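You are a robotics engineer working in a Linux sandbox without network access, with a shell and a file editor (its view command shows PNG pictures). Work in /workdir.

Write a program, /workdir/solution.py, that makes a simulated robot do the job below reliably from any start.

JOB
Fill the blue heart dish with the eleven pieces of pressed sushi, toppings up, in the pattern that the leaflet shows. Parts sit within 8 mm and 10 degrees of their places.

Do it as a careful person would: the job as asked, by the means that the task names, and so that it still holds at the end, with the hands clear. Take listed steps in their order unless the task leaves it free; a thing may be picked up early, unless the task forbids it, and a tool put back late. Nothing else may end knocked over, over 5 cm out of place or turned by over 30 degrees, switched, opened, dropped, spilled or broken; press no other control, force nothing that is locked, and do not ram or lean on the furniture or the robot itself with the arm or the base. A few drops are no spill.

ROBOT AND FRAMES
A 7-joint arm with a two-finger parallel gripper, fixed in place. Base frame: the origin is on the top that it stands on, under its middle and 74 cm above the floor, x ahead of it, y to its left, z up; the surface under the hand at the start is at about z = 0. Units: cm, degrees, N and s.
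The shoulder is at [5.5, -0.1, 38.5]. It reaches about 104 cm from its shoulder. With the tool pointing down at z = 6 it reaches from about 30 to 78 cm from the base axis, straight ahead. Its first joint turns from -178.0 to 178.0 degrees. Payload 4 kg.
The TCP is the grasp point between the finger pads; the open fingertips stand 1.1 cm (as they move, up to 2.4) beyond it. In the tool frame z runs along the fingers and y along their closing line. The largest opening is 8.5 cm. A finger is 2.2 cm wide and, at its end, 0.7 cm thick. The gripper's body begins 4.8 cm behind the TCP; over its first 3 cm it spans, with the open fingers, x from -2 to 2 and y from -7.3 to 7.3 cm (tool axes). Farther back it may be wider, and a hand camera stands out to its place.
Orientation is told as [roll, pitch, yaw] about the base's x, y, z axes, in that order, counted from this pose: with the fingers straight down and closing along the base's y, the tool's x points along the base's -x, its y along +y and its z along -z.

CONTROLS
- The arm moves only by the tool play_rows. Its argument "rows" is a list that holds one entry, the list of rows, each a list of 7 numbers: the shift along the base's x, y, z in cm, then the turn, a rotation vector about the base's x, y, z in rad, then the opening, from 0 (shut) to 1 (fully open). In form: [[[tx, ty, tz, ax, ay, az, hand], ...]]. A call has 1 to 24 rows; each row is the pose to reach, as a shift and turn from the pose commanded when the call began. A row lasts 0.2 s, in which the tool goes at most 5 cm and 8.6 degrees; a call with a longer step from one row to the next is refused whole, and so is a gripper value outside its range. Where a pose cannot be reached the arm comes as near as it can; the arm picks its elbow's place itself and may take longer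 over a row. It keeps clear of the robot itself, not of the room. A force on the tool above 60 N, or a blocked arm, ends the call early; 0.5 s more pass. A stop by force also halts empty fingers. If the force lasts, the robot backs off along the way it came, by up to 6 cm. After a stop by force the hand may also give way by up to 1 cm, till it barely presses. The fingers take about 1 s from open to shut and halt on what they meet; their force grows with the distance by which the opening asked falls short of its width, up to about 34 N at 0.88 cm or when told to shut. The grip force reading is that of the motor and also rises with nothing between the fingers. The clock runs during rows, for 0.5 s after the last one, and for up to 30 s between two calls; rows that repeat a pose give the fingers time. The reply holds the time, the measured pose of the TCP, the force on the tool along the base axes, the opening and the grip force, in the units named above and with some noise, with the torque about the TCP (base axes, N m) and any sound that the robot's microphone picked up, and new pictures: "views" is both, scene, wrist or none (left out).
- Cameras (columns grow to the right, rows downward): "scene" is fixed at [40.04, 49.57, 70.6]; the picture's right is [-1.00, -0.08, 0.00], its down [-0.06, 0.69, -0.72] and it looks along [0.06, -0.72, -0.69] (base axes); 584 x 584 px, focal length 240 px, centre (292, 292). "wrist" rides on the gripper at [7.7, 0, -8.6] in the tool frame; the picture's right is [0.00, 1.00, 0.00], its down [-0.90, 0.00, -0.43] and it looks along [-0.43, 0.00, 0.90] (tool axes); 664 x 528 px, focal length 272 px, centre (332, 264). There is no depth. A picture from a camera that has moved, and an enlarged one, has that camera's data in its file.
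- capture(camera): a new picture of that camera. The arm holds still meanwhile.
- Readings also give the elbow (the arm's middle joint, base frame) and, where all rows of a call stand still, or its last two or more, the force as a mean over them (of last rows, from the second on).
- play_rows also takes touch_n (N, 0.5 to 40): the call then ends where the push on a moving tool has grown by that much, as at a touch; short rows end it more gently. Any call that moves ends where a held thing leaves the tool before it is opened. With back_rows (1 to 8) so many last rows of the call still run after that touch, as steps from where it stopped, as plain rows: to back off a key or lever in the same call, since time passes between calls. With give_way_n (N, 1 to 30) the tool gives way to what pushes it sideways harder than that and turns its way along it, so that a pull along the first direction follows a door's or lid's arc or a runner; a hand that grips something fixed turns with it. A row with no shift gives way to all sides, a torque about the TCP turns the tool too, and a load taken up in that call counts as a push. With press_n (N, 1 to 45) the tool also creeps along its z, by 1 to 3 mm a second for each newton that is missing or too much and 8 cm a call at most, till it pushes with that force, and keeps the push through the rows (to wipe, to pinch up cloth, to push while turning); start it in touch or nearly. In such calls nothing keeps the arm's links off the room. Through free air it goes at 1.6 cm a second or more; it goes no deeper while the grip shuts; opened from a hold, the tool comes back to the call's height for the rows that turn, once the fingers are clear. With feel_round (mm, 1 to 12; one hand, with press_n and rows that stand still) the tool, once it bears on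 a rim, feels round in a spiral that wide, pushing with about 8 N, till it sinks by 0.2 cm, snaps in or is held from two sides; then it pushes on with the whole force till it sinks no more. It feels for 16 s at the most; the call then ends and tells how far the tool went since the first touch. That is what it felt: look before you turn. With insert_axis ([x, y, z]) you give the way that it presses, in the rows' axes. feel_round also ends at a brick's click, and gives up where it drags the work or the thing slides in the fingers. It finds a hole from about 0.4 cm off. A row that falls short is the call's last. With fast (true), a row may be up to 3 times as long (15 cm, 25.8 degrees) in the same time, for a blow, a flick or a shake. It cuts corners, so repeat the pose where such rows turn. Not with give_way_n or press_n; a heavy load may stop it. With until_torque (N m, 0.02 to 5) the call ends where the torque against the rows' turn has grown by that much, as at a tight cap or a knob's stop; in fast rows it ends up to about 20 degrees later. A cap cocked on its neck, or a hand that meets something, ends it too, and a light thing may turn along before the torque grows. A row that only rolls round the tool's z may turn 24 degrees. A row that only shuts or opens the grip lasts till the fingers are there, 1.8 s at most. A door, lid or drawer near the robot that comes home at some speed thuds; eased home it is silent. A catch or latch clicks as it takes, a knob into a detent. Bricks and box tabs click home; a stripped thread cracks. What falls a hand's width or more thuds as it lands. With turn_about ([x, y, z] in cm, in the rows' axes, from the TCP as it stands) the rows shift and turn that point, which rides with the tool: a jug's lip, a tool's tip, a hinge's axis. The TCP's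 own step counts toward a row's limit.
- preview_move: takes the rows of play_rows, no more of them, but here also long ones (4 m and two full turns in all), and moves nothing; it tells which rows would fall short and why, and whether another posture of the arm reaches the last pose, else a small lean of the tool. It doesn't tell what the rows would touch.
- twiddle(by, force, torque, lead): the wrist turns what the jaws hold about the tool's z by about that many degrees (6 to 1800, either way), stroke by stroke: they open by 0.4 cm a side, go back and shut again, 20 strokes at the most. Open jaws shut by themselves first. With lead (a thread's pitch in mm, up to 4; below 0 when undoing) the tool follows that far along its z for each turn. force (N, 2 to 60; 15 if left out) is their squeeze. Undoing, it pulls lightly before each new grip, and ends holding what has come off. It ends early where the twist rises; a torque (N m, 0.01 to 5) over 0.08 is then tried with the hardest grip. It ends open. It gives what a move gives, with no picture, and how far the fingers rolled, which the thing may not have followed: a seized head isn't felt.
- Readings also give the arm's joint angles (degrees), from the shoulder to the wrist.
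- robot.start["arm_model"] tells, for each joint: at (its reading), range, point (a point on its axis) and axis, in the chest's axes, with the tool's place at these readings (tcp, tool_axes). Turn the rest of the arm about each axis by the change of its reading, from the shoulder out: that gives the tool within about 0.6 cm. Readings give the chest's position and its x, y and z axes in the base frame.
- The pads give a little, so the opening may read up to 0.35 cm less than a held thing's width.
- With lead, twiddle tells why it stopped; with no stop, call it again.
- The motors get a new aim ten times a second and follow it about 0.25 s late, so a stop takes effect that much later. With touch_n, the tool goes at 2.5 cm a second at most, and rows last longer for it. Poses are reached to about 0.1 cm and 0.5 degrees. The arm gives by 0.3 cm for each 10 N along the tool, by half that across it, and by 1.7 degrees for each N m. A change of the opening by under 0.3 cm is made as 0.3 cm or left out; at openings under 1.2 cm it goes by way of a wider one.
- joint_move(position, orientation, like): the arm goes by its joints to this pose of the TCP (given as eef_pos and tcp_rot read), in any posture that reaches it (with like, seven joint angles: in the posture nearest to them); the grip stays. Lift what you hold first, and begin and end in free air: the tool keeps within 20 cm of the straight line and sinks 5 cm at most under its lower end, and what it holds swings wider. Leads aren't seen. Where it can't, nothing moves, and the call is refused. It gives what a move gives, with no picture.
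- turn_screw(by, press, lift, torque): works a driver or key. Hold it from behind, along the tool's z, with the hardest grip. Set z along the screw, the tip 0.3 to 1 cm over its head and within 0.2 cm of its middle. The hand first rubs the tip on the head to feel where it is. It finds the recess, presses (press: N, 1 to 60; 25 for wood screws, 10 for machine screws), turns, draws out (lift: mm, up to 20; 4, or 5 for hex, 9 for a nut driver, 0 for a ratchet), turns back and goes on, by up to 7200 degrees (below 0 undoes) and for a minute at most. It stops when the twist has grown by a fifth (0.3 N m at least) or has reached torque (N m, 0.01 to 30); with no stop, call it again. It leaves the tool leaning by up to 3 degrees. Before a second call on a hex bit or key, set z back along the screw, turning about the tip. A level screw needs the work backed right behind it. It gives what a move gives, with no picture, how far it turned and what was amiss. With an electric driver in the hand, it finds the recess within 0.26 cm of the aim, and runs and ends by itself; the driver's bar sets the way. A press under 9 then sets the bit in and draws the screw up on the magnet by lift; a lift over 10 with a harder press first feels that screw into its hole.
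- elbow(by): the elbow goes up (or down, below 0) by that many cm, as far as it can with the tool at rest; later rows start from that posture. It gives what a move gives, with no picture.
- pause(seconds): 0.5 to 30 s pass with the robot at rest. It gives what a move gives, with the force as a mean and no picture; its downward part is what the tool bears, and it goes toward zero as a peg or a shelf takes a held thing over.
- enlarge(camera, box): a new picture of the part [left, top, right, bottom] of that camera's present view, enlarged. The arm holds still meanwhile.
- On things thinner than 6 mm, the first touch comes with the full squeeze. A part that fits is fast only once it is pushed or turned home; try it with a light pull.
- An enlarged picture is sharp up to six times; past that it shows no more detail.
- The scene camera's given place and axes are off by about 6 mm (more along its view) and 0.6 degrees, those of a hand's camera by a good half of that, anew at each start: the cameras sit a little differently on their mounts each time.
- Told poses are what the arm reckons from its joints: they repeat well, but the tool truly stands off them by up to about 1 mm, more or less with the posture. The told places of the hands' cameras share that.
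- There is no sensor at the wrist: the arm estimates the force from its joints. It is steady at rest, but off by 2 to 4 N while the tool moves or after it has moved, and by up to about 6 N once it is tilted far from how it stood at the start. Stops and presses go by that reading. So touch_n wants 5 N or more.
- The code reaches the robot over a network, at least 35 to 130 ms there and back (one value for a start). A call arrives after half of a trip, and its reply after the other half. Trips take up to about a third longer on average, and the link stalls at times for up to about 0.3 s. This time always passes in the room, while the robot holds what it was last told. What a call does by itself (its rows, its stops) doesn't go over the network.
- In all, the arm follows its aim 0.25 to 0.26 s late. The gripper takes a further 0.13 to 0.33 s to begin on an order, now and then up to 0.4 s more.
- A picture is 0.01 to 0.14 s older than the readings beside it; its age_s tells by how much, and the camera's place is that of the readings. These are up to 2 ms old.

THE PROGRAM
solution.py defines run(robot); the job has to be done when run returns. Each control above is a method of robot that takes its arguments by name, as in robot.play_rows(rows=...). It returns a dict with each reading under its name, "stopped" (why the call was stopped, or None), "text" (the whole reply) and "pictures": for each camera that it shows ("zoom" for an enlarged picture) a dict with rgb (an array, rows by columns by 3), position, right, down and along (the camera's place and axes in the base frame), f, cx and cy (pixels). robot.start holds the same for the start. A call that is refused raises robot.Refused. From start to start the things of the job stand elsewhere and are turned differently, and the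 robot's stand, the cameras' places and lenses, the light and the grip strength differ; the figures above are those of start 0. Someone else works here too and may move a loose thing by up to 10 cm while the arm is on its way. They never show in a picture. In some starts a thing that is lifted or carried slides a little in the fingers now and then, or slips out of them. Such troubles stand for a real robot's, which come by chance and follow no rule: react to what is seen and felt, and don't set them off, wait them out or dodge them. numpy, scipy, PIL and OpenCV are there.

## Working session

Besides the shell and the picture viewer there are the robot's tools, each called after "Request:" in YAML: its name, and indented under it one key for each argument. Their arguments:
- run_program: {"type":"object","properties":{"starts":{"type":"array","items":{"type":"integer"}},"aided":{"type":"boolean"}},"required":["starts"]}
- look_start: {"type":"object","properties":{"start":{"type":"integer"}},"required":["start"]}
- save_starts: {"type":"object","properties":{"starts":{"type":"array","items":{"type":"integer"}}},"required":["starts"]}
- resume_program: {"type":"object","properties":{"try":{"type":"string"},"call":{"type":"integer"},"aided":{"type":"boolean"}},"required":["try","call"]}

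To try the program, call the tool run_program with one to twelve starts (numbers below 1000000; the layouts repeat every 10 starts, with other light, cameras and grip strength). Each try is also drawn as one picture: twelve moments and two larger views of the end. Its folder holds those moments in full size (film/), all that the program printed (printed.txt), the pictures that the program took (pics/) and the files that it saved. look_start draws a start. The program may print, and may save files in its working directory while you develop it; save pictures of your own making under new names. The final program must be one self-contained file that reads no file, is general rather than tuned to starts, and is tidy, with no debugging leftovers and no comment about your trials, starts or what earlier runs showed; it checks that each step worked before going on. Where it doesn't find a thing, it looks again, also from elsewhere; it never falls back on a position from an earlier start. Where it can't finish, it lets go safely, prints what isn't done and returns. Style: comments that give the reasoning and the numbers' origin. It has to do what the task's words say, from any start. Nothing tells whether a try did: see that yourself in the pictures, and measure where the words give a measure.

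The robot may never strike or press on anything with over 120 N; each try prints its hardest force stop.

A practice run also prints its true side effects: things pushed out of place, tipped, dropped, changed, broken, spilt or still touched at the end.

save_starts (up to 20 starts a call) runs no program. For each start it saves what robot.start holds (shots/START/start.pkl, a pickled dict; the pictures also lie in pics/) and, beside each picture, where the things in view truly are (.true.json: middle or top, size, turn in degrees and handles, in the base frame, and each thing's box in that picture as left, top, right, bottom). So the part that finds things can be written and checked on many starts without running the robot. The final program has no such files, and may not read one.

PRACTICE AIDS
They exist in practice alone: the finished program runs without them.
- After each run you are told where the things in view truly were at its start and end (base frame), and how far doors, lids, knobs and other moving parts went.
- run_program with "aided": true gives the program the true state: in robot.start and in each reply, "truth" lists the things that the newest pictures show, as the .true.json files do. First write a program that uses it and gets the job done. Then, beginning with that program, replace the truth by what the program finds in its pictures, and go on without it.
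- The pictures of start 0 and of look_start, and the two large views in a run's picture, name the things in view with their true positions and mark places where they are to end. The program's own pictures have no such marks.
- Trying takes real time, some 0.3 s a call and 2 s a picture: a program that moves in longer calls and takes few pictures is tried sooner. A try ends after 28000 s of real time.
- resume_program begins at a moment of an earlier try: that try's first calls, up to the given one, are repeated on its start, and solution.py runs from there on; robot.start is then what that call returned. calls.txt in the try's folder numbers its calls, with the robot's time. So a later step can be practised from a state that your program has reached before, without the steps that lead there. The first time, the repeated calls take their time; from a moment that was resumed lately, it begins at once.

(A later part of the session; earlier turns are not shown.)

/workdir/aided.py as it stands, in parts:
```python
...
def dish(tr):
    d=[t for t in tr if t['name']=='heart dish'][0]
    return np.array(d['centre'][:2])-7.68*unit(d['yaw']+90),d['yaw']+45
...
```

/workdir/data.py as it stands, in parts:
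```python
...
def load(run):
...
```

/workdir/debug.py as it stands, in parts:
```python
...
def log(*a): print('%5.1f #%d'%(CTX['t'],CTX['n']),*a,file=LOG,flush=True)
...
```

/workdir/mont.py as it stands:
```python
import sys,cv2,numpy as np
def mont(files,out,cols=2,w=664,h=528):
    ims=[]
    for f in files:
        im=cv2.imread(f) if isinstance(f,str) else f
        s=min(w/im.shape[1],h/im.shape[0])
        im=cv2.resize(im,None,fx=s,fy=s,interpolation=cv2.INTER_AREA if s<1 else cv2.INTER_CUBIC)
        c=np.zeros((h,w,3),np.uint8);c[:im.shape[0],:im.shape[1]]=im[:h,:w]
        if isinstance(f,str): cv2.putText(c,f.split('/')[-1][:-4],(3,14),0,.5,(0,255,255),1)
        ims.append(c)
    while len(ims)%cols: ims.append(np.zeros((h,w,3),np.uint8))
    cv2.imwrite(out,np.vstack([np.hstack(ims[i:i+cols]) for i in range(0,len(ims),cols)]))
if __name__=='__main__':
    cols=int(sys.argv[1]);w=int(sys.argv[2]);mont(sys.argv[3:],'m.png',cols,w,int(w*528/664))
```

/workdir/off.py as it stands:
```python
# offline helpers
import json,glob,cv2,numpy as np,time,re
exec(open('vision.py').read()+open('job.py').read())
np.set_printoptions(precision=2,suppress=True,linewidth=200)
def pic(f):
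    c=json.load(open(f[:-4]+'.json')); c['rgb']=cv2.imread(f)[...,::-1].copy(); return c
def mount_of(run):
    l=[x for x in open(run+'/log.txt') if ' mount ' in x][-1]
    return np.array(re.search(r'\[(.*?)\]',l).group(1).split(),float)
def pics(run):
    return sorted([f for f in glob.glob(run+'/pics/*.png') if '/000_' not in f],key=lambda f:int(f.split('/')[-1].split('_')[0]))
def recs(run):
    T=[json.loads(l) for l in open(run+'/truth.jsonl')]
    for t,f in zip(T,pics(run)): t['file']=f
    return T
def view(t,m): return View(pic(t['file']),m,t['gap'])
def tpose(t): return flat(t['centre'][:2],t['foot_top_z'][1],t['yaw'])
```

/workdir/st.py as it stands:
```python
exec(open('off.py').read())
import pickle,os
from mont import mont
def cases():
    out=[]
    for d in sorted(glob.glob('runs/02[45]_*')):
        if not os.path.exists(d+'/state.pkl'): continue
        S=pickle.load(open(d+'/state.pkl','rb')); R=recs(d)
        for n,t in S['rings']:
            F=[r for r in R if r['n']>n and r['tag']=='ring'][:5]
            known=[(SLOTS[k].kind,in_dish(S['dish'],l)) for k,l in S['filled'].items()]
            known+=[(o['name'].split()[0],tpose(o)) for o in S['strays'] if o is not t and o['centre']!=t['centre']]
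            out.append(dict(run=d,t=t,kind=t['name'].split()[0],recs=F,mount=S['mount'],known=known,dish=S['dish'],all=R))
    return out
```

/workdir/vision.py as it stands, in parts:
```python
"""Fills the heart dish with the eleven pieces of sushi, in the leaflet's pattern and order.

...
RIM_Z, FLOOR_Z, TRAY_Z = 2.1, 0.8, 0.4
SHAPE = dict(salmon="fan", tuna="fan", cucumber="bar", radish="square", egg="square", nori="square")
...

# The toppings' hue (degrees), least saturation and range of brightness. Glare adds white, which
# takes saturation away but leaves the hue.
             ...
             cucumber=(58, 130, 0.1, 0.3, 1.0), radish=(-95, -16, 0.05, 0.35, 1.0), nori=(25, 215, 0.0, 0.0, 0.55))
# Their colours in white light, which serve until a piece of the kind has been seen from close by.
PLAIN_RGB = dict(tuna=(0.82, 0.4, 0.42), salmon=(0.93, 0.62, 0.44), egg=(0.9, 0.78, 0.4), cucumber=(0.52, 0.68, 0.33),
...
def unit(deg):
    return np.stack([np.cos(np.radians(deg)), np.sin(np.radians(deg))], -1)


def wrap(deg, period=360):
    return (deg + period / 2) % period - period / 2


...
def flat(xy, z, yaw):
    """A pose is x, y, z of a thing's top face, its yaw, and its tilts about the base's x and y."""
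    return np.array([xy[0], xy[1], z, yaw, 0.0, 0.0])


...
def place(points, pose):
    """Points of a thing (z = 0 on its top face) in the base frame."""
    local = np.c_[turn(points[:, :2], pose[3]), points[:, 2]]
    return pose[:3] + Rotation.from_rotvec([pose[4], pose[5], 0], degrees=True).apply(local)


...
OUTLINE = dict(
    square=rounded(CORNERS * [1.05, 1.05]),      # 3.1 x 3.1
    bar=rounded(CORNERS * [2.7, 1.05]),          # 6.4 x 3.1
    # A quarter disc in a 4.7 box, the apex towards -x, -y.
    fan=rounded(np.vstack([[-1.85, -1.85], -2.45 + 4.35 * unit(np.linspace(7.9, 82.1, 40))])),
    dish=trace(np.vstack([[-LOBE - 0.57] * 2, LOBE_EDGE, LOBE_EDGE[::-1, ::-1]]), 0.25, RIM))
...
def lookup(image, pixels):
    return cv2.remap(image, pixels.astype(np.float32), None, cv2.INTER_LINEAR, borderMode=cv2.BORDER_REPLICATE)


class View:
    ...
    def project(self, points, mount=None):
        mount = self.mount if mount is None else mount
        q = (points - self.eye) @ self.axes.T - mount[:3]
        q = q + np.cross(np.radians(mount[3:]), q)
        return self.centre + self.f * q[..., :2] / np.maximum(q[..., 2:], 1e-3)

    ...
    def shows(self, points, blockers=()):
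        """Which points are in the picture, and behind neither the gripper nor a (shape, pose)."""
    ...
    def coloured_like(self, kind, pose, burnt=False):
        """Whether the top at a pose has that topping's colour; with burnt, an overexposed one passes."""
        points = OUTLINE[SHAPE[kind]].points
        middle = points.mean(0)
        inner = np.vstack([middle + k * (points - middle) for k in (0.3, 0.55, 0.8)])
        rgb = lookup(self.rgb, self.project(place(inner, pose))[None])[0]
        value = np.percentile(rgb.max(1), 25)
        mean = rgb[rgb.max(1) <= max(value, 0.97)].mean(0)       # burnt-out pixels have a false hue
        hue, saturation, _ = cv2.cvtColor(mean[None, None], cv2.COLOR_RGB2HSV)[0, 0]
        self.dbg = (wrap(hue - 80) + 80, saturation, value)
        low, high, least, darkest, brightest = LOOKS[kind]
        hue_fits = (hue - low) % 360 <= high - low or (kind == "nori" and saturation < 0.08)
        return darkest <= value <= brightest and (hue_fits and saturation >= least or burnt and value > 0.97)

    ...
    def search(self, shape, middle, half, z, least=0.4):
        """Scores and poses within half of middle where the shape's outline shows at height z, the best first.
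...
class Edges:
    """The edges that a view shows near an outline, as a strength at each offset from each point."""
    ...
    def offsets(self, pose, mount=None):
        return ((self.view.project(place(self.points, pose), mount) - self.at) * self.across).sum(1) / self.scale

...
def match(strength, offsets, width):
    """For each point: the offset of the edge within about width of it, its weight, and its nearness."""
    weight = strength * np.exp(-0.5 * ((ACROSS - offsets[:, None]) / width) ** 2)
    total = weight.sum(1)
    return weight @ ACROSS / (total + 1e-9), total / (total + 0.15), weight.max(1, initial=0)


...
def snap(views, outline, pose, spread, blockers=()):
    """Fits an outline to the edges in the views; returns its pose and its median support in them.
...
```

```bash
cd /workdir && ls runs/036_start136/pics/*.png | sed 's/.*\///' | sort -n | awk -F_ '$1>155 && $1<245' | tr '\n' ' '; P=runs/036_start136/pics; python3 mont.py 3 500 $(ls $P/*zoom.png | sort -t/ -k4 -n | awk -F'[/_]' '$5>=163 && $5<=206' | tail -12)
```

```text
157_zoom.png 158_wrist.png 161_zoom.png 163_zoom.png 167_wrist.png 169_zoom.png 178_zoom.png 182_zoom.png 184_zoom.png 186_zoom.png 188_zoom.png 191_zoom.png 193_zoom.png 195_zoom.png 197_zoom.png 224_zoom.png 226_zoom.png 228_zoom.png 230_zoom.png 232_zoom.png 235_zoom.png 237_zoom.png 
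```

View /workdir/m.png

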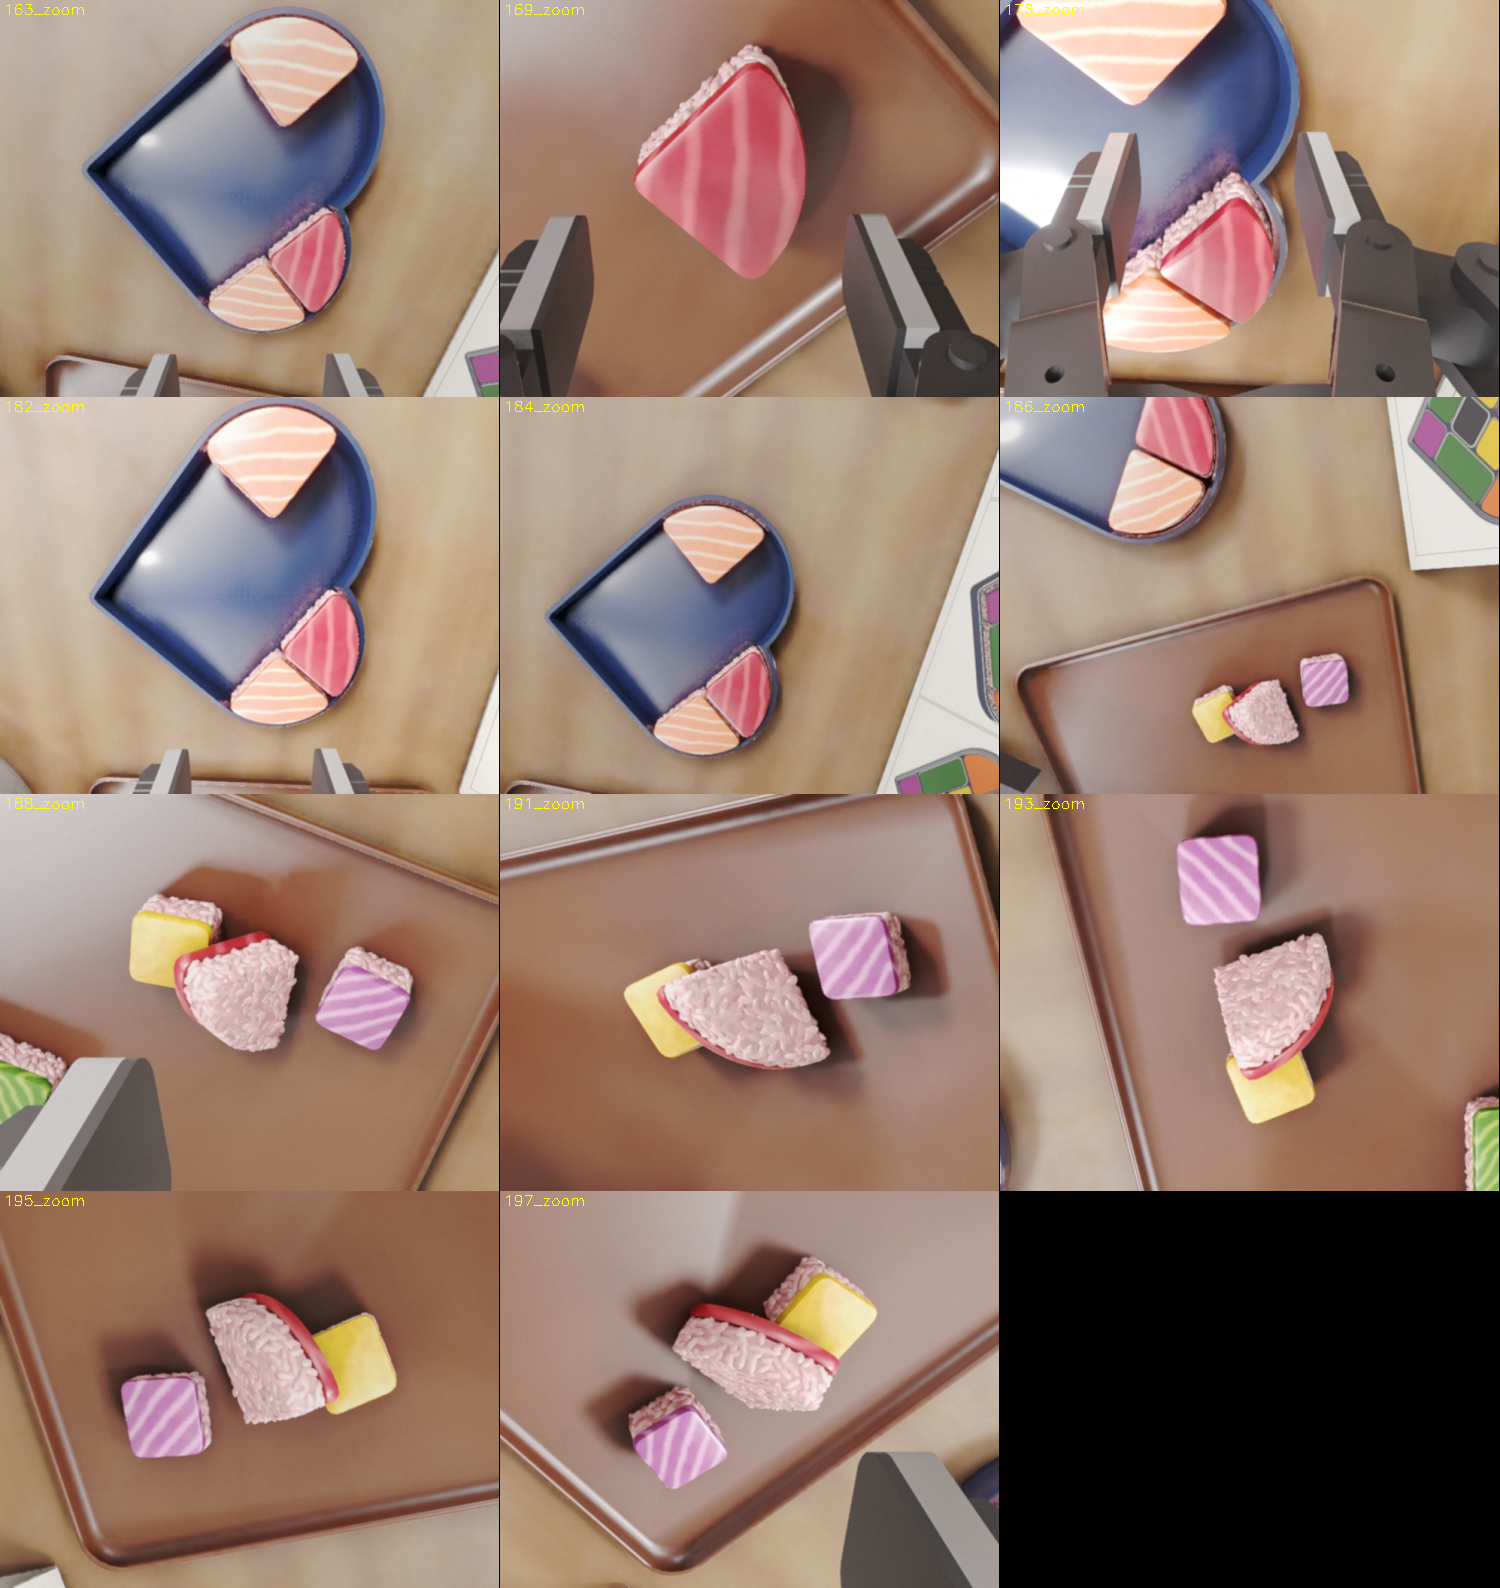

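```bash
cd /workdir && awk '$1>195 && $1<760' runs/036_start133/log.txt | grep -v -E "elbow|dish_under|inspect|relay NOTE" | sed -E 's/NOTE //; s/  +/ /g' | cut -c1-135 | head -56; cat > t22.py <<'E'
exec(open('off.py').read())
from mont import mont
import sys
d=sys.argv[1]; ns=list(map(int,sys.argv[2:])); R={r['n']:r for r in recs(d)}
mont([R[n]['file'] for n in ns],'m.png',3,450,358)
E
python3 t22.py runs/036_start133 145 175 193
```

```text
203.3 #145 in_hand LOST [ 0.04 0.01 -0.09 -0.21 0.05] q [0.91 0.92 0.85] 
203.3 #145 set_down [ 8.18 -24.94 3.53 -48.03 0. 0. ]
214.6 #151 fill failure 1 last q0.92
232.7 #165 locate [ 8.79 -25.49 2.7 ] merit 0.89 tilt 6 cucumb [8.2, -24.9, 1.6] err [-0.06 -0.22 -0.31] tilt 0
232.7 #165 hunt cucumber [ 8.19 -25.07 2.57 -48.05 0. 0. ] tilt 0 ['0.81']
256.5 #175 spot cucumber 2 NONE []
259.1 #178 spot cucumber d [ 6.46 -5.79 -0.01] q0.93 err [ 0.21 -0.19 -0.04 -0.41] tilt 0
264.1 #183 spot cucumber d [-0.04 -0.01 0.02] q0.93 err [ 0.09 -0.14 -0.02 -0.27] tilt 0
264.1 #183 close_in 4 [57.29 5.76 2.68 38.73] [0.72 0. 0. 1.6 0. ]
270.1 #188 pick True [57.29 5.76 3.44 38.73 0. 0. ] gap 3.00 -> 3.08 0.8 N
278.2 #193 in_hand LOST [ 0.21 -0.03 -0.6 -0.34 0.47] q [0.89 0.77 0.66] 
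278.2 #193 set_down [57.29 5.76 3.44 38.73 0. 0. ]
289.4 #199 fill failure 2 last q0.91
308.4 #213 locate [49.54 2.67 2.7 ] merit 0.87 tilt 16 cucumb [50.1, 2.8, 2.4] err [ 0.16 -0.08 -0.14] tilt 16
308.4 #213 hunt cucumber [ 50.5 2.94 3.37 -178.7 -10.96 11.93] tilt 16 ['0.57']
332.9 #220 relay pick True [ 50.52 3.01 3.77 2.45 10. -10.61] gap 3.00 -> 3.00 0.3 N
336.2 #222 set_down [55.74 4.45 3.63 5.11 0. 0. ]
363.7 #242 locate [54.08 4.01 2.7 ] merit 0.89 tilt 9 cucumb [55.5, 4.4, 1.6] err [ 0.2 -0.24 -0.2 ] tilt 0
363.7 #242 hunt cucumber [ 55.73 4.29 2.65 -175.21 0. 0. ] tilt 0 ['0.85']
386.4 #249 relay pick True [55.73 4.29 3.06 4.79 0. 0. ] gap 3.00 -> 3.04 0.2 N
389.6 #251 set_down [51.02 11.51 3.51 14.34 0. 0. ]
416.8 #270 locate [49.37 10.6 2.7 ] merit 0.85 tilt 12 cucumb [50.9, 11.4, 1.6] err [ 0.16 -0.29 -0.19] tilt 0
416.8 #270 hunt cucumber [ 51.08 11.29 2.65 -165.92 0. 0. ] tilt 0 ['0.85']
434.3 #279 spot cucumber d [-0.03 0.01 0.04] q0.91 err [ 0.04 -0.09 -0.03 -0.04] tilt 0
434.3 #279 close_in 4 [ 50.94 11.31 2.67 -166.04] [ 0.71 180. 0. 1.6 180. ]
441.1 #284 pick True [50.94 11.31 3.43 13.96 0. 0. ] gap 3.00 -> 3.08 0.6 N
448.8 #289 in_hand [ 0.26 -0.02 -0.68 -0.87 1.21] q [0.87 0.68 0.67] err [0.21 0.14 0.65 0.07] tilt 2
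454.4 #295 in_hand [ 0.15 -0.02 -0.54 -0.63 -0.14] q [0.87 0.75 0.66] err [0.16 0.15 0.48 0.15] tilt 0
470.2 #302 joint_move [ -24. 29. -26. 132. -149. -24. 57.] -> [ -1. 26. 4. 133. -5. 21. -86.]
470.2 #303 fill last q0.92
475.4 #308 spot cucumber d [ 0.01 -0.03 0.05] q0.93 err [ 0.04 -0.14 0.03 -0.14] tilt 0
475.4 #308 close_in 5 [ 8.24 -25.04 2.73 -48.14] [0.03 0. 0. 1.6 0. ]
481.5 #313 pick True [ 8.24 -25.04 3.49 -48.14 0. 0. ] gap 3.00 -> 3.00 0.3 N
486.9 #316 in_hand [ 0.02 -0.16 0.37 -0.13 -0.15] q [0.79 0.92 0.73] err [ 0.19 -0.1 0.32 -0.03] tilt 1
490.9 #320 in_hand [-0. 0.05 -0.03 0.38 0.06] q [0.85 0.87 0.82] err [ 0.17 -0.02 0.32 0.32] tilt 1
499.1 #328 fill last q0.89
508.0 #333 spot radish d [ 0. 0.03 -0. ] q0.88 err [ 0.11 -0.09 0.01 0.85] tilt 0
508.0 #333 close_in 6 [ 25.51 -27.39 2.71 40.85] [ 0. 270. 0. 1.15 180. ]
514.1 #338 pick True [ 25.51 -27.39 3.92 -49.15 0. 0. ] gap 3.00 -> 3.00 0.9 N
518.2 #341 in_hand [-0.06 -0.04 0.23 0.3 -0.02] q [0.85 0.84 0.69] err [ 0.05 -0.08 -0.07 0.33] tilt 0
521.4 #345 in_hand [ 0.02 -0.04 0.07 -0.08 -0.25] q [0.87 0.88 0.77] err [ 0.03 -0.08 0.03 -0.16] tilt 0
529.1 #353 fill last q0.90
535.1 #358 spot nori d [-0.03 0.05 0.08] q0.88 err [ 0.11 -0.02 0.04 -0.27] tilt 0
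535.1 #358 close_in 7 [58.91 17.58 2.74 42.73] [ 0. 0. 0. 1.15 90. ]
541.3 #363 pick True [58.91 17.58 3.96 42.73 0. 0. ] gap 3.00 -> 3.08 1.2 N
545.8 #366 in_hand [ 0.01 -0.07 0.05 0.23 0.05] q [0.9 0.83 0.72] err [ 0.01 -0.03 -0.05 0.26] tilt 0
548.8 #370 in_hand [ 0.03 -0.02 -0.09 0.17 0.08] q [0.9 0.84 0.7 ] err [ 0.08 -0.06 -0.01 0.13] tilt 0
556.7 #378 fill last q0.80
572.0 #390 locate [34.54 -0.5 2.7 ] merit 0.77 tilt 8 cucumb [36.0, -1.3, 2.0] err [ 0.12 0.03 -0.19] tilt 0
572.0 #390 hunt cucumber [36.16 -1.36 3.09 -5.92 0. 0. ] tilt 0 ['0.80']
594.5 #397 spot egg d [0.02 0.04 0.07] q0.92 err [ 0.13 -0.21 0.2 0.72] tilt 0
594.5 #397 close_in 8 [ 19.53 -22.31 2.9 58.72] [ 0.01 270. 0. 1.15 180. ]
600.6 #402 pick True [ 19.53 -22.31 4.11 -31.28 0. 0. ] gap 3.00 -> 3.08 0.9 N
604.8 #405 in_hand [ 0.05 -0.12 0.31 0.63 0.48] q [0.72 0.59 0.7 ] err [ 0.26 0.05 0.41 -0.32] tilt 0
608.6 #409 in_hand [-0.05 0.07 -0.16 -0.2 -1.1 ] q [0.87 0.89 0.84] err [ 0.24 -0.14 0.28 -0.17] tilt 0
623.6 #416 joint_move [ -36. 27. -30. 140. -141. -21. 150.] -> [-18. 24. -5. 140. 6. 17. 5.]Traceback (most recent call last):
  File "/workdir/t22.py", line 5, in <module>
    mont([R[n]['file'] for n in ns],'m.png',3,450,358)
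          ~^^^
KeyError: 145
```

View /workdir/m.png

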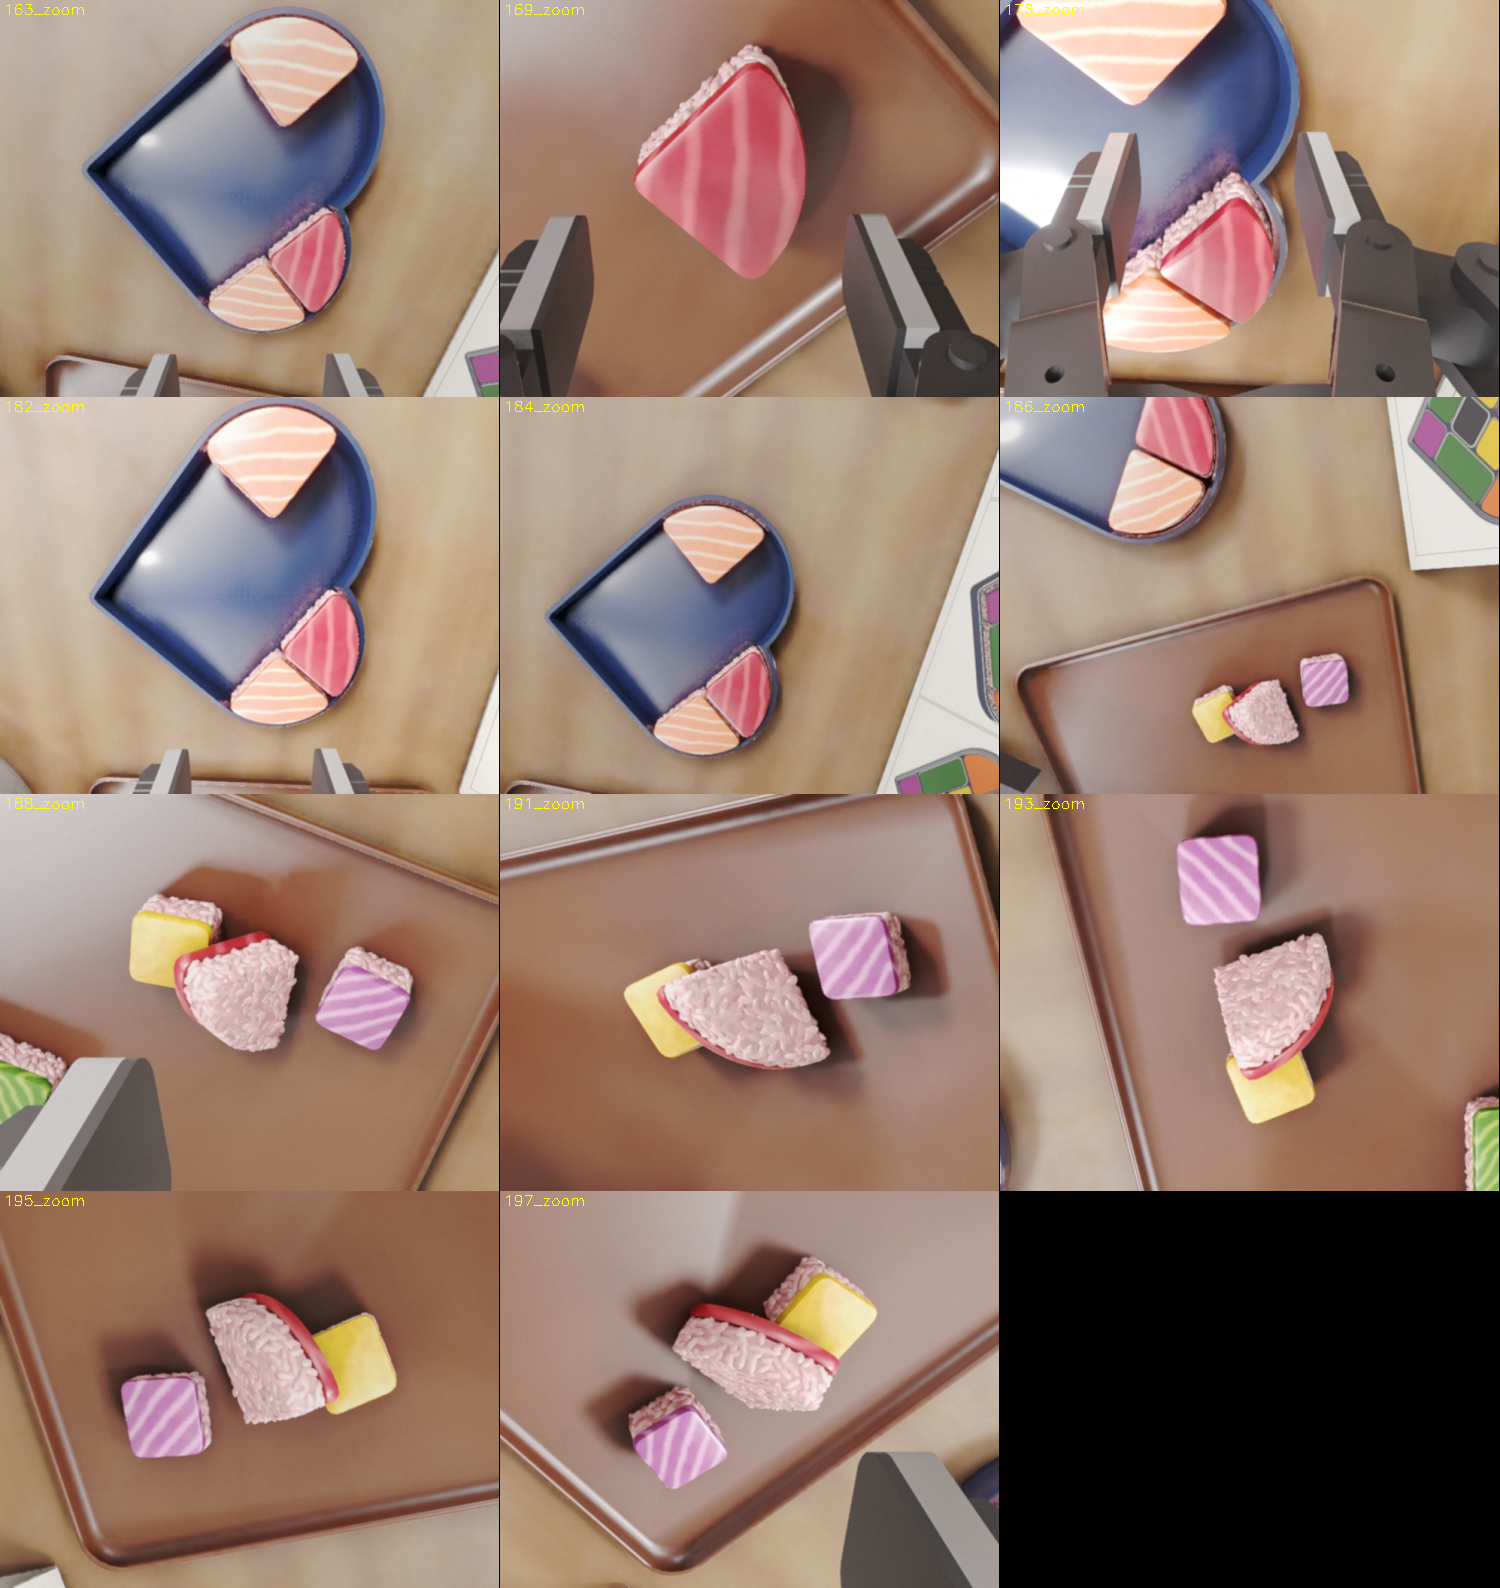

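```bash
cd /workdir && python3 t22.py runs/036_start133 143 191 303 && awk '$1>440 && $1<760' runs/036_start133/log.txt | grep -E "inspect|LOST|locate" | cut -c1-150
```

```text
470.2 #303 inspect q 89 93 84 94 93 86 NEW 4 [ 0.28  0.02 -0.41] err [ 0.13 -0.12 -0.   -0.31] tilt 0
499.1 #328 inspect q 89 91 92 93 89 90 86 93 87 NEW 5 [ 0.03 -0.07  0.32] err [ 0.12 -0.07 -0.    0.35] tilt 0
529.1 #353 inspect q 89 91 93 91 90 89 86 89 94 88 91 NEW 6 [0.1  0.08 0.08] err [ 0.09 -0.17 -0.    0.11] tilt 0
556.7 #378 inspect q 89 90 91 92 91 91 87 89 84 89 83 89 NEW 7 [0.06 0.11 0.41] err [ 0.17 -0.13 -0.   -0.5 ] tilt 0 GONE 5
572.0 #390 NOTE locate [34.54 -0.5   2.7 ] merit 0.77 tilt 8 cucumb [36.0, -1.3, 2.0] err [ 0.12  0.03 -0.19] tilt 0
627.0 #419 inspect q 90 92 92 94 93 91 89 91 87 87 86 85 NEW 8 [-0.02 -0.24 -0.35] err [ 0.07 -0.16 -0.   -0.24] tilt 0 GONE 5
644.3 #431 NOTE locate [34.89 -0.53  2.7 ] merit 0.76 tilt 9 cucumb [36.0, -1.3, 2.0] err [ 0.11  0.05 -0.2 ] tilt 0
678.7 #452 in_hand LOST [ 0.02 -0.02  0.01  0.09 -0.12] q [0.93 0.95 0.86] 
713.0 #476 NOTE locate [45.96 16.22  2.7 ] merit 0.78 tilt 6 egg su [45.4, 16.9, 1.6] err [ 0.13 -0.15 -0.24] tilt 0
747.0 #495 NOTE locate [45.89 16.31  2.7 ] merit 0.78 tilt 5 egg su [45.4, 16.9, 1.6] err [ 0.14 -0.14 -0.25] tilt 0
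```

View /workdir/m.png

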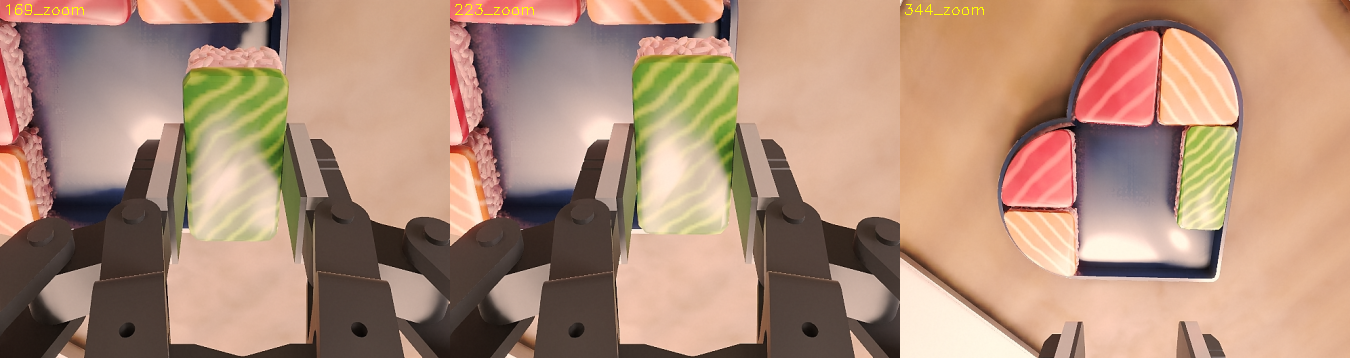

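```bash
cd /workdir; cat mkcases.py t14.py; nproc; cat > t23.py <<'E'
exec(open('off.py').read())
import pickle
from multiprocessing import Pool
def one(d):
    try: m=mount_of(d); R=recs(d)
    except Exception: return []
    st=pic(d+'/pics/000_wrist.png')['rgb'][470:525,250:414].reshape(-1,3)/255.
    out=[]
    for r in R[:110]:
        if r['tag'] not in('stations','close_in','measure','set_in','look_at_dish'): continue
        if r['tag']=='measure' and 'zoom' not in r['file']: continue
        v=view(r,m); S=[t for t in r['truth'] or [] if t['name'].split()[0] in SHAPE]
        for t in S:
            k=t['name'].split()[0]; p=tpose(t); held=t['centre'][2]>2.15
            if t['tilt']>4 or (r['tag'] in('measure','set_in'))!=held: continue
            P=OUTLINE[SHAPE[k]].points; mid=P.mean(0); inner=place(np.vstack([mid+q*(P-mid) for q in(.3,.55,.8)]),p)
            if v.shows(inner).mean()<(.5 if held else .99): continue
            if r['tag']=='close_in' and np.linalg.norm(p[:2]-r['eef'][:2])>7: continue
            out.append((d,r['n'],r['tag'],k,lookup(v.rgb,v.project(inner)[None])[0],st))
    return out
D=[d for d in sorted(glob.glob('runs/0[23]*')) if int(d[5:8])>=20]
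seen={}
for d in D:
    if glob.glob(d+'/truth.jsonl') and len(glob.glob(d+'/pics/*.png'))>40: seen[d.split('_')[1]]=d
with Pool(4) as p: A=sum(p.map(one,list(seen.values())),[])
pickle.dump(A,open('cols.pkl','wb')); print(len(A),len({a[0] for a in A}))
E
time python3 t23.py
```

```text
exec(open('t13.py').read().split("if __name__")[0]); exec(open('st.py').read().split("import pickle")[1].join(["import pickle",""]))
out=[]; rng=np.random.default_rng(1); cc={}
for c in cases():
    if c['run'] not in cc: cc[c['run']]=colours_of(c['run'],9999)
    out.append(dict(name=c['run'][5:],files=[(r['file'],r['gap']) for r in c['recs']],mount=c['mount'],known=c['known'],t=c['t'],col=cc[c['run']],kind=c['kind'],centre=np.array([*(c['t']['centre'][:2]+rng.normal(0,.7,2)),2.7]),pos=True))
for d in sorted(glob.glob('runs/02[7-9]_*')+glob.glob('runs/0[3-9]?_*')):
    if not os.path.exists(d+'/truth.jsonl'): continue
    L=open(d+'/log.txt').read().split('\n')
    for i,l in enumerate(L):
        if 'NOTE locate' not in l: continue
        n=int(re.search(r'#(\d+)',l).group(1)); cen=np.array(re.search(r'\[(.*?)\]',l).group(1).split(),float)
        nxt=[x for x in L[i:] if ' hunt ' in x]
        kind=nxt[0].split('NOTE')[1].split()[0] if nxt else re.search(r'a (\w+) piece',open(d+'/printed.txt').read()).group(1)
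        if '121' in d and n>460 or '117' in d and '028' in d and 100<n<130: continue
        try: c=case(d,n,kind,cen)
        except Exception as e: print(d,n,e); continue
        R=[r for r in recs(d) if r['n']<=n and r['tag']=='ring'][-5:]
        pos=c['t']['name'].startswith(kind) and np.linalg.norm(cen[:2]-c['t']['centre'][:2])<3.2 and re.search(r'\] merit.* (\w+) ?\w? \[',l) and not (c['t']['tilt']==0 and not nxt)
        known=c['known'] if pos else c['known']+[(c['t']['name'].split()[0],tpose(c['t']))]*int(c['t']['tilt']==0)
        if not pos and c['t']['tilt']>0 and np.linalg.norm(cen[:2]-c['t']['centre'][:2])<6: continue
        out.append(dict(name=d[5:]+'#%d'%n,files=[(r['file'],r['gap']) for r in R],mount=mount_of(d),known=known,t=c['t'],col=c['col'],kind=kind,centre=cen,pos=bool(pos)))
pickle.dump(out,open('cases.pkl','wb')); print(len(out),sum(c['pos'] for c in out))
import os; os.environ['OMP_NUM_THREADS']=os.environ['OPENBLAS_NUM_THREADS']='1'
exec(open('off.py').read()); import pickle,sys
from multiprocessing import Pool
cv2.setNumThreads(1)
C=pickle.load(open('cases.pkl','rb'))
def pal2(samples,g0,g1,b0,b1,gl,j):
    rgb = RANDOM.choice(np.vstack(samples), 20000).clip(0,1); n=(len(rgb),1)
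    rgb = rgb ** np.exp(RANDOM.uniform(g0,g1,n))
    rgb = np.clip(rgb * np.exp(RANDOM.uniform(b0, b1, n)+RANDOM.normal(0,j,rgb.shape)), 0, 1)
    rgb += (1 - rgb) * gl * RANDOM.random(n) ** 2
    return frequencies(cv2.cvtColor(rgb.astype(np.float32)[None], cv2.COLOR_RGB2Lab)[0])
def one(a):
    i,P=a; c=C[i]; V=[View(pic(f),c['mount'],g) for f,g in c['files']]
    pal={n:(pal2(s,*P) if P else palette(s)) for n,s in c['col'].items()}
    p,s=locate(V,[evidence(v,pal,c['kind'],c['known'],c['centre'],6) for v in V],SHAPE[c['kind']],c['centre'])
    return s,np.linalg.norm(place(np.array([[0,0,-1.15]]),p)[0]-c['t']['centre']),tilt(p)-c['t']['tilt']
for P in eval(sys.argv[1]):
    with Pool(int(os.cpu_count())) as pool: R=pool.map(one,[(i,P) for i in range(len(C))])
    print(P,'\n pos',' '.join('%d%s'%(100*r[0],'(!%s %s %.1f/%d)'%(c['name'],c['kind'],*r[1:]) if r[1]>.4 or abs(r[2])>8 else '') for r,c in zip(R,C) if c['pos']),'\n neg',' '.join('%d'%(100*r[0]) for r,c in zip(R,C) if not c['pos']),flush=True)
2multiprocessing.pool.RemoteTraceback: 
"""
Traceback (most recent call last):
  File "/workdir/t23.py", line 18, in one
    if r['tag']=='close_in' and np.linalg.norm(p[:2]-r['eef'][:2])>7: continue
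                                               ~~~~~^~~~~~~~~~~~~
ValueError: operands could not be broadcast together with shapes (2,) (0,) 
"""

The above exception was the direct cause of the following exception:

Traceback (most recent call last):
  File "/workdir/t23.py", line 25, in <module>
    with Pool(4) as p: A=sum(p.map(one,list(seen.values())),[])
                             ~~~~~^^^^^^^^^^^^^^^^^^^^^^^^^
ValueError: operands could not be broadcast together with shapes (2,) (0,) 

real	0m3.851s
user	0m6.115s
sys	0m0.583s
```

```bash
cd /workdir && sed -i "s/np.linalg.norm(p\[:2\]-r\['eef'\]\[:2\])>7/np.linalg.norm(p[:2]-r['pos'][:2])>12/; s/Pool(4)/Pool(2)/" t23.py && python3 t23.py && cat > t24.py <<'E'
exec(open('off.py').read())
import pickle
A=pickle.load(open('cols.pkl','rb'))
def hsv(m): 
    h,s,v=cv2.cvtColor(np.float32(m)[None,None],cv2.COLOR_RGB2HSV)[0,0]; return wrap(h-80)+80,s
def old(rgb,st):
    value=np.percentile(rgb.max(1),25); return (*hsv(rgb[rgb.max(1)<=max(value,.97)].mean(0)),value)
def deep(rgb,st):
    k=rgb.min(1)<=np.percentile(rgb.min(1),25); m=rgb[k].mean(0); return (*hsv(m),m.max())
def wb(rgb,st):
    w=np.median(st,0); w=w/w.mean(); k=rgb.min(1)<=np.percentile(rgb.min(1),25); m=rgb[k].mean(0); return (*hsv(m/w),m.max())
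W={a[0]:np.median(a[5],0) for a in A}
print(' '.join('%.2f/%.2f'%(w[0]/w[1],w[2]/w[1]) for w in W.values()))
for f in old,deep,wb:
    print(f.__name__)
    for k in SHAPE:
        X=np.array([f(a[4],a[5]) for a in A if a[3]==k]); Y=X[X[:,2]<.97]
        print('  %-8s n%4d hue'%(k,len(X)),np.percentile(Y[:,0],[0,.5,2,50,98,99.5,100]).round(),'sat',np.percentile(Y[:,1],[0,.5,2,50,100]),'val',np.percentile(X[:,2],[0,2,50,98,100]),'burnt',len(X)-len(Y))
E
python3 t24.py
```

```text
4652 36
1.03/0.94 1.21/0.85 1.06/1.00 1.06/0.94 1.07/0.89 1.04/0.94 1.10/0.91 1.06/0.98 1.00/1.00 1.07/1.00 1.10/0.95 1.11/0.91 1.05/0.88 1.17/0.88 1.16/0.94 1.00/0.96 1.00/0.92 1.07/0.97 1.07/0.96 1.17/0.83 1.17/0.91 1.05/0.95 1.10/0.95 1.12/0.93 1.15/0.85 1.10/0.94 1.03/0.95 1.24/0.85 1.07/0.97 1.03/0.91 1.04/1.02 1.05/0.95 1.00/1.06 1.04/0.92 1.07/0.96 1.09/0.97
old
  salmon   n1085 hue [-21.  11.  17.  24.  29.  33.  41.] sat [0.11 0.15 0.17 0.39 0.68] val [0.69 0.77 0.94 1.   1.  ] burnt 415
  tuna     n 874 hue [-16. -14. -11.  -4.   2.   4.   6.] sat [0.13 0.17 0.2  0.5  0.69] val [0.58 0.68 0.85 0.99 1.  ] burnt 57
  cucumber n 818 hue [ 49.  53.  65.  83.  97. 107. 116.] sat [0.11 0.13 0.17 0.39 0.63] val [0.47 0.53 0.72 0.89 0.97] burnt 1
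  radish   n 788 hue [-74. -72. -70. -46. -22. -18. -13.] sat [0.07 0.13 0.16 0.26 0.45] val [0.55 0.63 0.79 0.98 1.  ] burnt 18
  egg      n 732 hue [33. 39. 41. 48. 54. 55. 55.] sat [0.18 0.21 0.26 0.57 0.8 ] val [0.67 0.76 0.93 1.   1.  ] burnt 273
  nori     n 355 hue [-33.  14.  34.  73. 195. 204. 208.] sat [0.01 0.01 0.02 0.13 0.33] val [0.1  0.12 0.23 0.46 0.53] burnt 0
deep
  salmon   n1085 hue [-14.  16.  17.  26.  30.  34.  52.] sat [0.16 0.22 0.25 0.49 0.76] val [0.65 0.75 0.93 1.   1.  ] burnt 386
  tuna     n 874 hue [-14. -13. -12.  -4.   1.   3.   6.] sat [0.22 0.26 0.29 0.6  0.76] val [0.53 0.67 0.84 0.99 1.  ] burnt 45
  cucumber n 818 hue [ 58.  65.  71.  85.  95.  97. 101.] sat [0.24 0.28 0.33 0.56 0.73] val [0.34 0.49 0.69 0.87 0.96] burnt 0
  radish   n 788 hue [-72. -71. -66. -47. -28. -21. -15.] sat [0.14 0.19 0.21 0.35 0.61] val [0.42 0.58 0.76 0.96 0.99] burnt 11
  egg      n 732 hue [34. 39. 42. 49. 54. 54. 54.] sat [0.24 0.26 0.3  0.68 0.84] val [0.59 0.73 0.93 1.   1.  ] burnt 249
  nori     n 355 hue [ 33.  35.  39.  77. 186. 195. 202.] sat [0.02 0.04 0.07 0.2  0.46] val [0.08 0.11 0.2  0.41 0.46] burnt 0
wb
  salmon   n1085 hue [-28.  15.  17.  28.  35.  41.  65.] sat [0.08 0.13 0.18 0.42 0.69] val [0.65 0.75 0.93 1.   1.  ] burnt 386
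  tuna     n 874 hue [-31. -27. -18.  -9.  -3.  -2.   0.] sat [0.18 0.21 0.26 0.57 0.72] val [0.53 0.67 0.84 0.99 1.  ] burnt 45
  cucumber n 818 hue [ 70.  83.  87.  93. 102. 104. 111.] sat [0.23 0.25 0.29 0.52 0.7 ] val [0.34 0.49 0.69 0.87 0.96] burnt 0
  radish   n 788 hue [-97. -94. -89. -69. -47. -41. -41.] sat [0.18 0.19 0.21 0.34 0.56] val [0.42 0.58 0.76 0.96 0.99] burnt 11
  egg      n 732 hue [42. 44. 47. 54. 63. 74. 86.] sat [0.14 0.19 0.24 0.65 0.8 ] val [0.59 0.73 0.93 1.   1.  ] burnt 249
  nori     n 355 hue [ 45.  53.  59. 109. 195. 205. 206.] sat [0.06 0.06 0.06 0.16 0.27] val [0.08 0.11 0.2  0.41 0.46] burnt 0
```

```bash
cd /workdir && python3 - <<'E'
s=open('vision.py').read()
old=s[s.index("        value = np.percentile(rgb.max(1), 25)"):s.index("        self.dbg = (wrap(hue")]
new='''        whiteness = rgb.min(1)           # glare has the lamp's hue, so only the quarter with the least of it counts
        mean = rgb[whiteness <= np.percentile(whiteness, 25)].mean(0)
        hue, saturation, value = cv2.cvtColor(mean[None, None], cv2.COLOR_RGB2HSV)[0, 0]
'''
s=s.replace(old,new).replace("        self.dbg = (wrap(hue - 80) + 80, saturation, value)\n","")
old=s[s.index("# The toppings' hue (degrees)"):s.index("# Their colours in white light")]
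new='''# The toppings' hue (degrees), least saturation and range of brightness. The ranges are wide enough
# for warm and cold light; they only have to tell apart the toppings of one shape.
LOOKS = dict(tuna=(-30, 9, 0.15, 0.35, 1.0), salmon=(9, 55, 0.12, 0.5, 1.0), cucumber=(45, 130, 0.15, 0.2, 1.0),
             egg=(28, 70, 0.15, 0.52, 1.0), radish=(-95, -8, 0.08, 0.33, 1.0), nori=(20, 215, 0.0, 0.0, 0.52))
'''
s=s.replace(old,new)
open('vision.py','w').write(s)
E
cat > t25.py <<'E'
exec(open('off.py').read())
from multiprocessing import Pool
def one(d):
    m=mount_of(d); out=[]
    for r in recs(d):
        if r['tag']!='measure' or 'zoom' in r['file']: continue
        D=[t for t in r['truth'] if t['name']=='heart dish']
        if not D: continue
        dd=D[0]; dish=flat(np.array(dd['centre'][:2])-(7.68-4.95*2**.5)*unit(dd['yaw']+90),2.1,dd['yaw']+45)
        F=view(r,m).search('dish',dish[:2],11,RIM_Z,least=.05)
        ok=[np.linalg.norm(p[:2]-dish[:2])<.5 and abs(wrap(p[3]-dish[3]))<4 for s,p in F]
        out.append((F[ok.index(True)][0] if any(ok) else 0,F[ok.index(False)][0] if not all(ok) else 0))
    return d,np.array(out)
with Pool(2) as p:
    for d,o in p.map(one,sorted(glob.glob('runs/03[46]_*'))):
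        k=np.argsort(o[:,0]-o[:,1])[:3]; print(d[5:],len(o),'wrong',(o[:,0]<o[:,1]).sum(),' '.join('#%d %.2f/%.2f'%(i,*o[i]) for i in k))
E
time python3 t25.py; for d in runs/036*; do echo -n "$(grep dish_under $d/log.txt | sed -E 's/.*q0\.//' | sort -n | head -3 | tr '\n' ' ')| "; done
```

```text
034_start10 22 wrong 1 #13 0.00/0.24 #10 0.27/0.25 #3 0.24/0.23
034_start122 22 wrong 3 #12 0.00/0.23 #8 0.00/0.23 #13 0.00/0.19
034_start125 22 wrong 3 #6 0.00/0.25 #12 0.00/0.23 #13 0.00/0.20
034_start3 22 wrong 3 #3 0.00/0.29 #12 0.00/0.26 #13 0.00/0.25
036_start130 22 wrong 7 #8 0.00/0.17 #13 0.00/0.13 #21 0.15/0.18
036_start131 22 wrong 2 #13 0.00/0.25 #9 0.28/0.28 #11 0.24/0.23
036_start132 22 wrong 3 #3 0.00/0.28 #12 0.00/0.26 #13 0.00/0.24
036_start133 23 wrong 4 #12 0.00/0.21 #13 0.00/0.18 #3 0.00/0.17
036_start134 22 wrong 2 #3 0.00/0.27 #13 0.00/0.22 #9 0.26/0.24
036_start135 22 wrong 4 #2 0.00/0.30 #3 0.00/0.27 #8 0.00/0.26
036_start136 8 wrong 1 #5 0.00/0.27 #1 0.42/0.33 #3 0.42/0.33
036_start137 22 wrong 1 #13 0.00/0.26 #9 0.20/0.19 #11 0.22/0.21
036_start138 22 wrong 2 #11 0.00/0.34 #13 0.00/0.29 #21 0.26/0.25
036_start139 22 wrong 2 #3 0.00/0.23 #13 0.00/0.23 #12 0.24/0.24
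036_start144 22 wrong 3 #3 0.00/0.26 #12 0.00/0.24 #13 0.00/0.22
036_start147 22 wrong 3 #3 0.00/0.27 #12 0.00/0.26 #13 0.00/0.26
70 73 77 | 72 76 76 | 69 72 74 | 63 68 74 | 70 72 79 | 64 78 79 | 39 48 64 | 71 74 75 | 65 70 71 | 72 75 75 | 58 61 68 | 65 74 75 | 
real	2m1.906s
user	3m38.024s
sys	0m2.604s
```

```bash
cd /workdir && cat > t26.py <<'E'
exec(open('off.py').read())
from mont import mont
d='runs/036_start136'; m=mount_of(d); R={r['n']:r for r in recs(d)}; ims=[]
print(open(d+'/log.txt').read().split('\n')[1][:200])
for n in 45,88:
    r=R[n]; v=view(r,m); dd=[t for t in r['truth'] if t['name']=='heart dish'][0]; dish=flat(np.array(dd['centre'][:2])-(7.68-4.95*2**.5)*unit(dd['yaw']+90),2.1,dd['yaw']+45)
    H=[t for t in r['truth'] if t['name'].split()[0] in SHAPE and t['centre'][2]>2.15][0]; B=[('fan',tpose(H))]
    p,s=snap([v],OUTLINE['dish'],dish,[.08,.08,0,.3,0,0],B); e=Edges(v,OUTLINE['dish'],p,B); near=match(e.strength,e.offsets(p),max(.06,1.3/e.scale))[2]
    im=(v.rgb[...,::-1]*255).astype(np.uint8).copy()
    for a,q in zip(e.at,near): cv2.circle(im,tuple(a.round().astype(int).tolist()),1,(0,255,0) if q>.5 else (0,0,255),-1)
    ims.append(im); print(s,len(near),p-dish)
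mont(ims,'m.png',2,664,528)
E
python3 t26.py
```

```text
 23.5 #16 mount [-0.01  0.39 -0.42 -0.19  0.19 -0.44] [ 32.06  -4.73   2.1  273.58   0.     0.  ] 0.023 [0.94 0.9  0.94 0.91 0.89]
0.5194495648872673 63 [-0.06  0.12  0.    0.11  0.    0.  ]Traceback (most recent call last):
  File "/workdir/t26.py", line 7, in <module>
    H=[t for t in r['truth'] if t['name'].split()[0] in SHAPE and t['centre'][2]>2.15][0]; B=[('fan',tpose(H))]
      ~~~~~~~~~~~~~~~~~~~~~~~~~~~~~~~~~~~~~~~~~~~~~~~~~~~~~~~~~~~~~~~~~~~~~~~~~~~~~~~~^^^
IndexError: list index out of range
```

View /workdir/m.png

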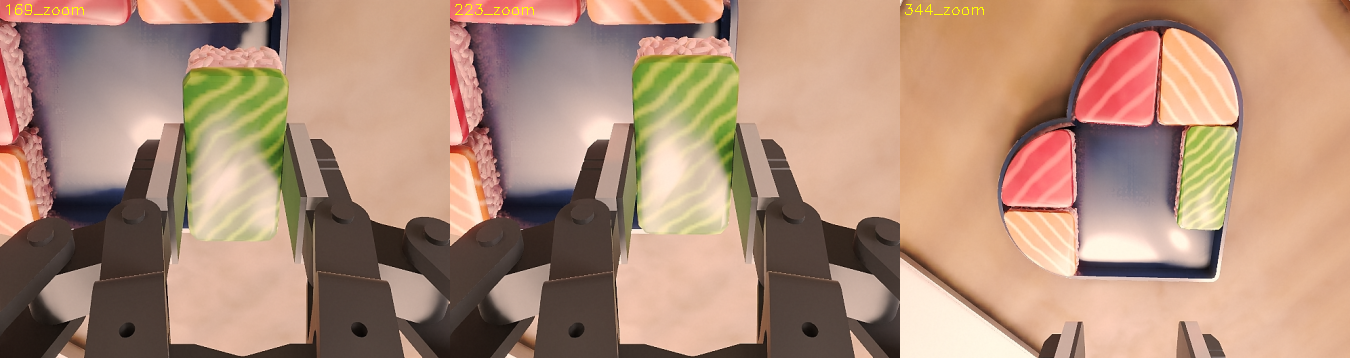

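```bash
cd /workdir && sed -i "s/t\['name'\].split()\[0\] in SHAPE and t\['centre'\]\[2\]>2.15/t['name'].split()[0] in SHAPE and t['centre'][2]>1.9/" t26.py && python3 t26.py && echo drawn
```

```text
 23.5 #16 mount [-0.01  0.39 -0.42 -0.19  0.19 -0.44] [ 32.06  -4.73   2.1  273.58   0.     0.  ] 0.023 [0.94 0.9  0.94 0.91 0.89]
0.5194495648872673 63 [-0.06  0.12  0.    0.11  0.    0.  ]
0.4349639255751452 70 [-0.09 -0.05  0.   -0.09  0.    0.  ]
drawn
```

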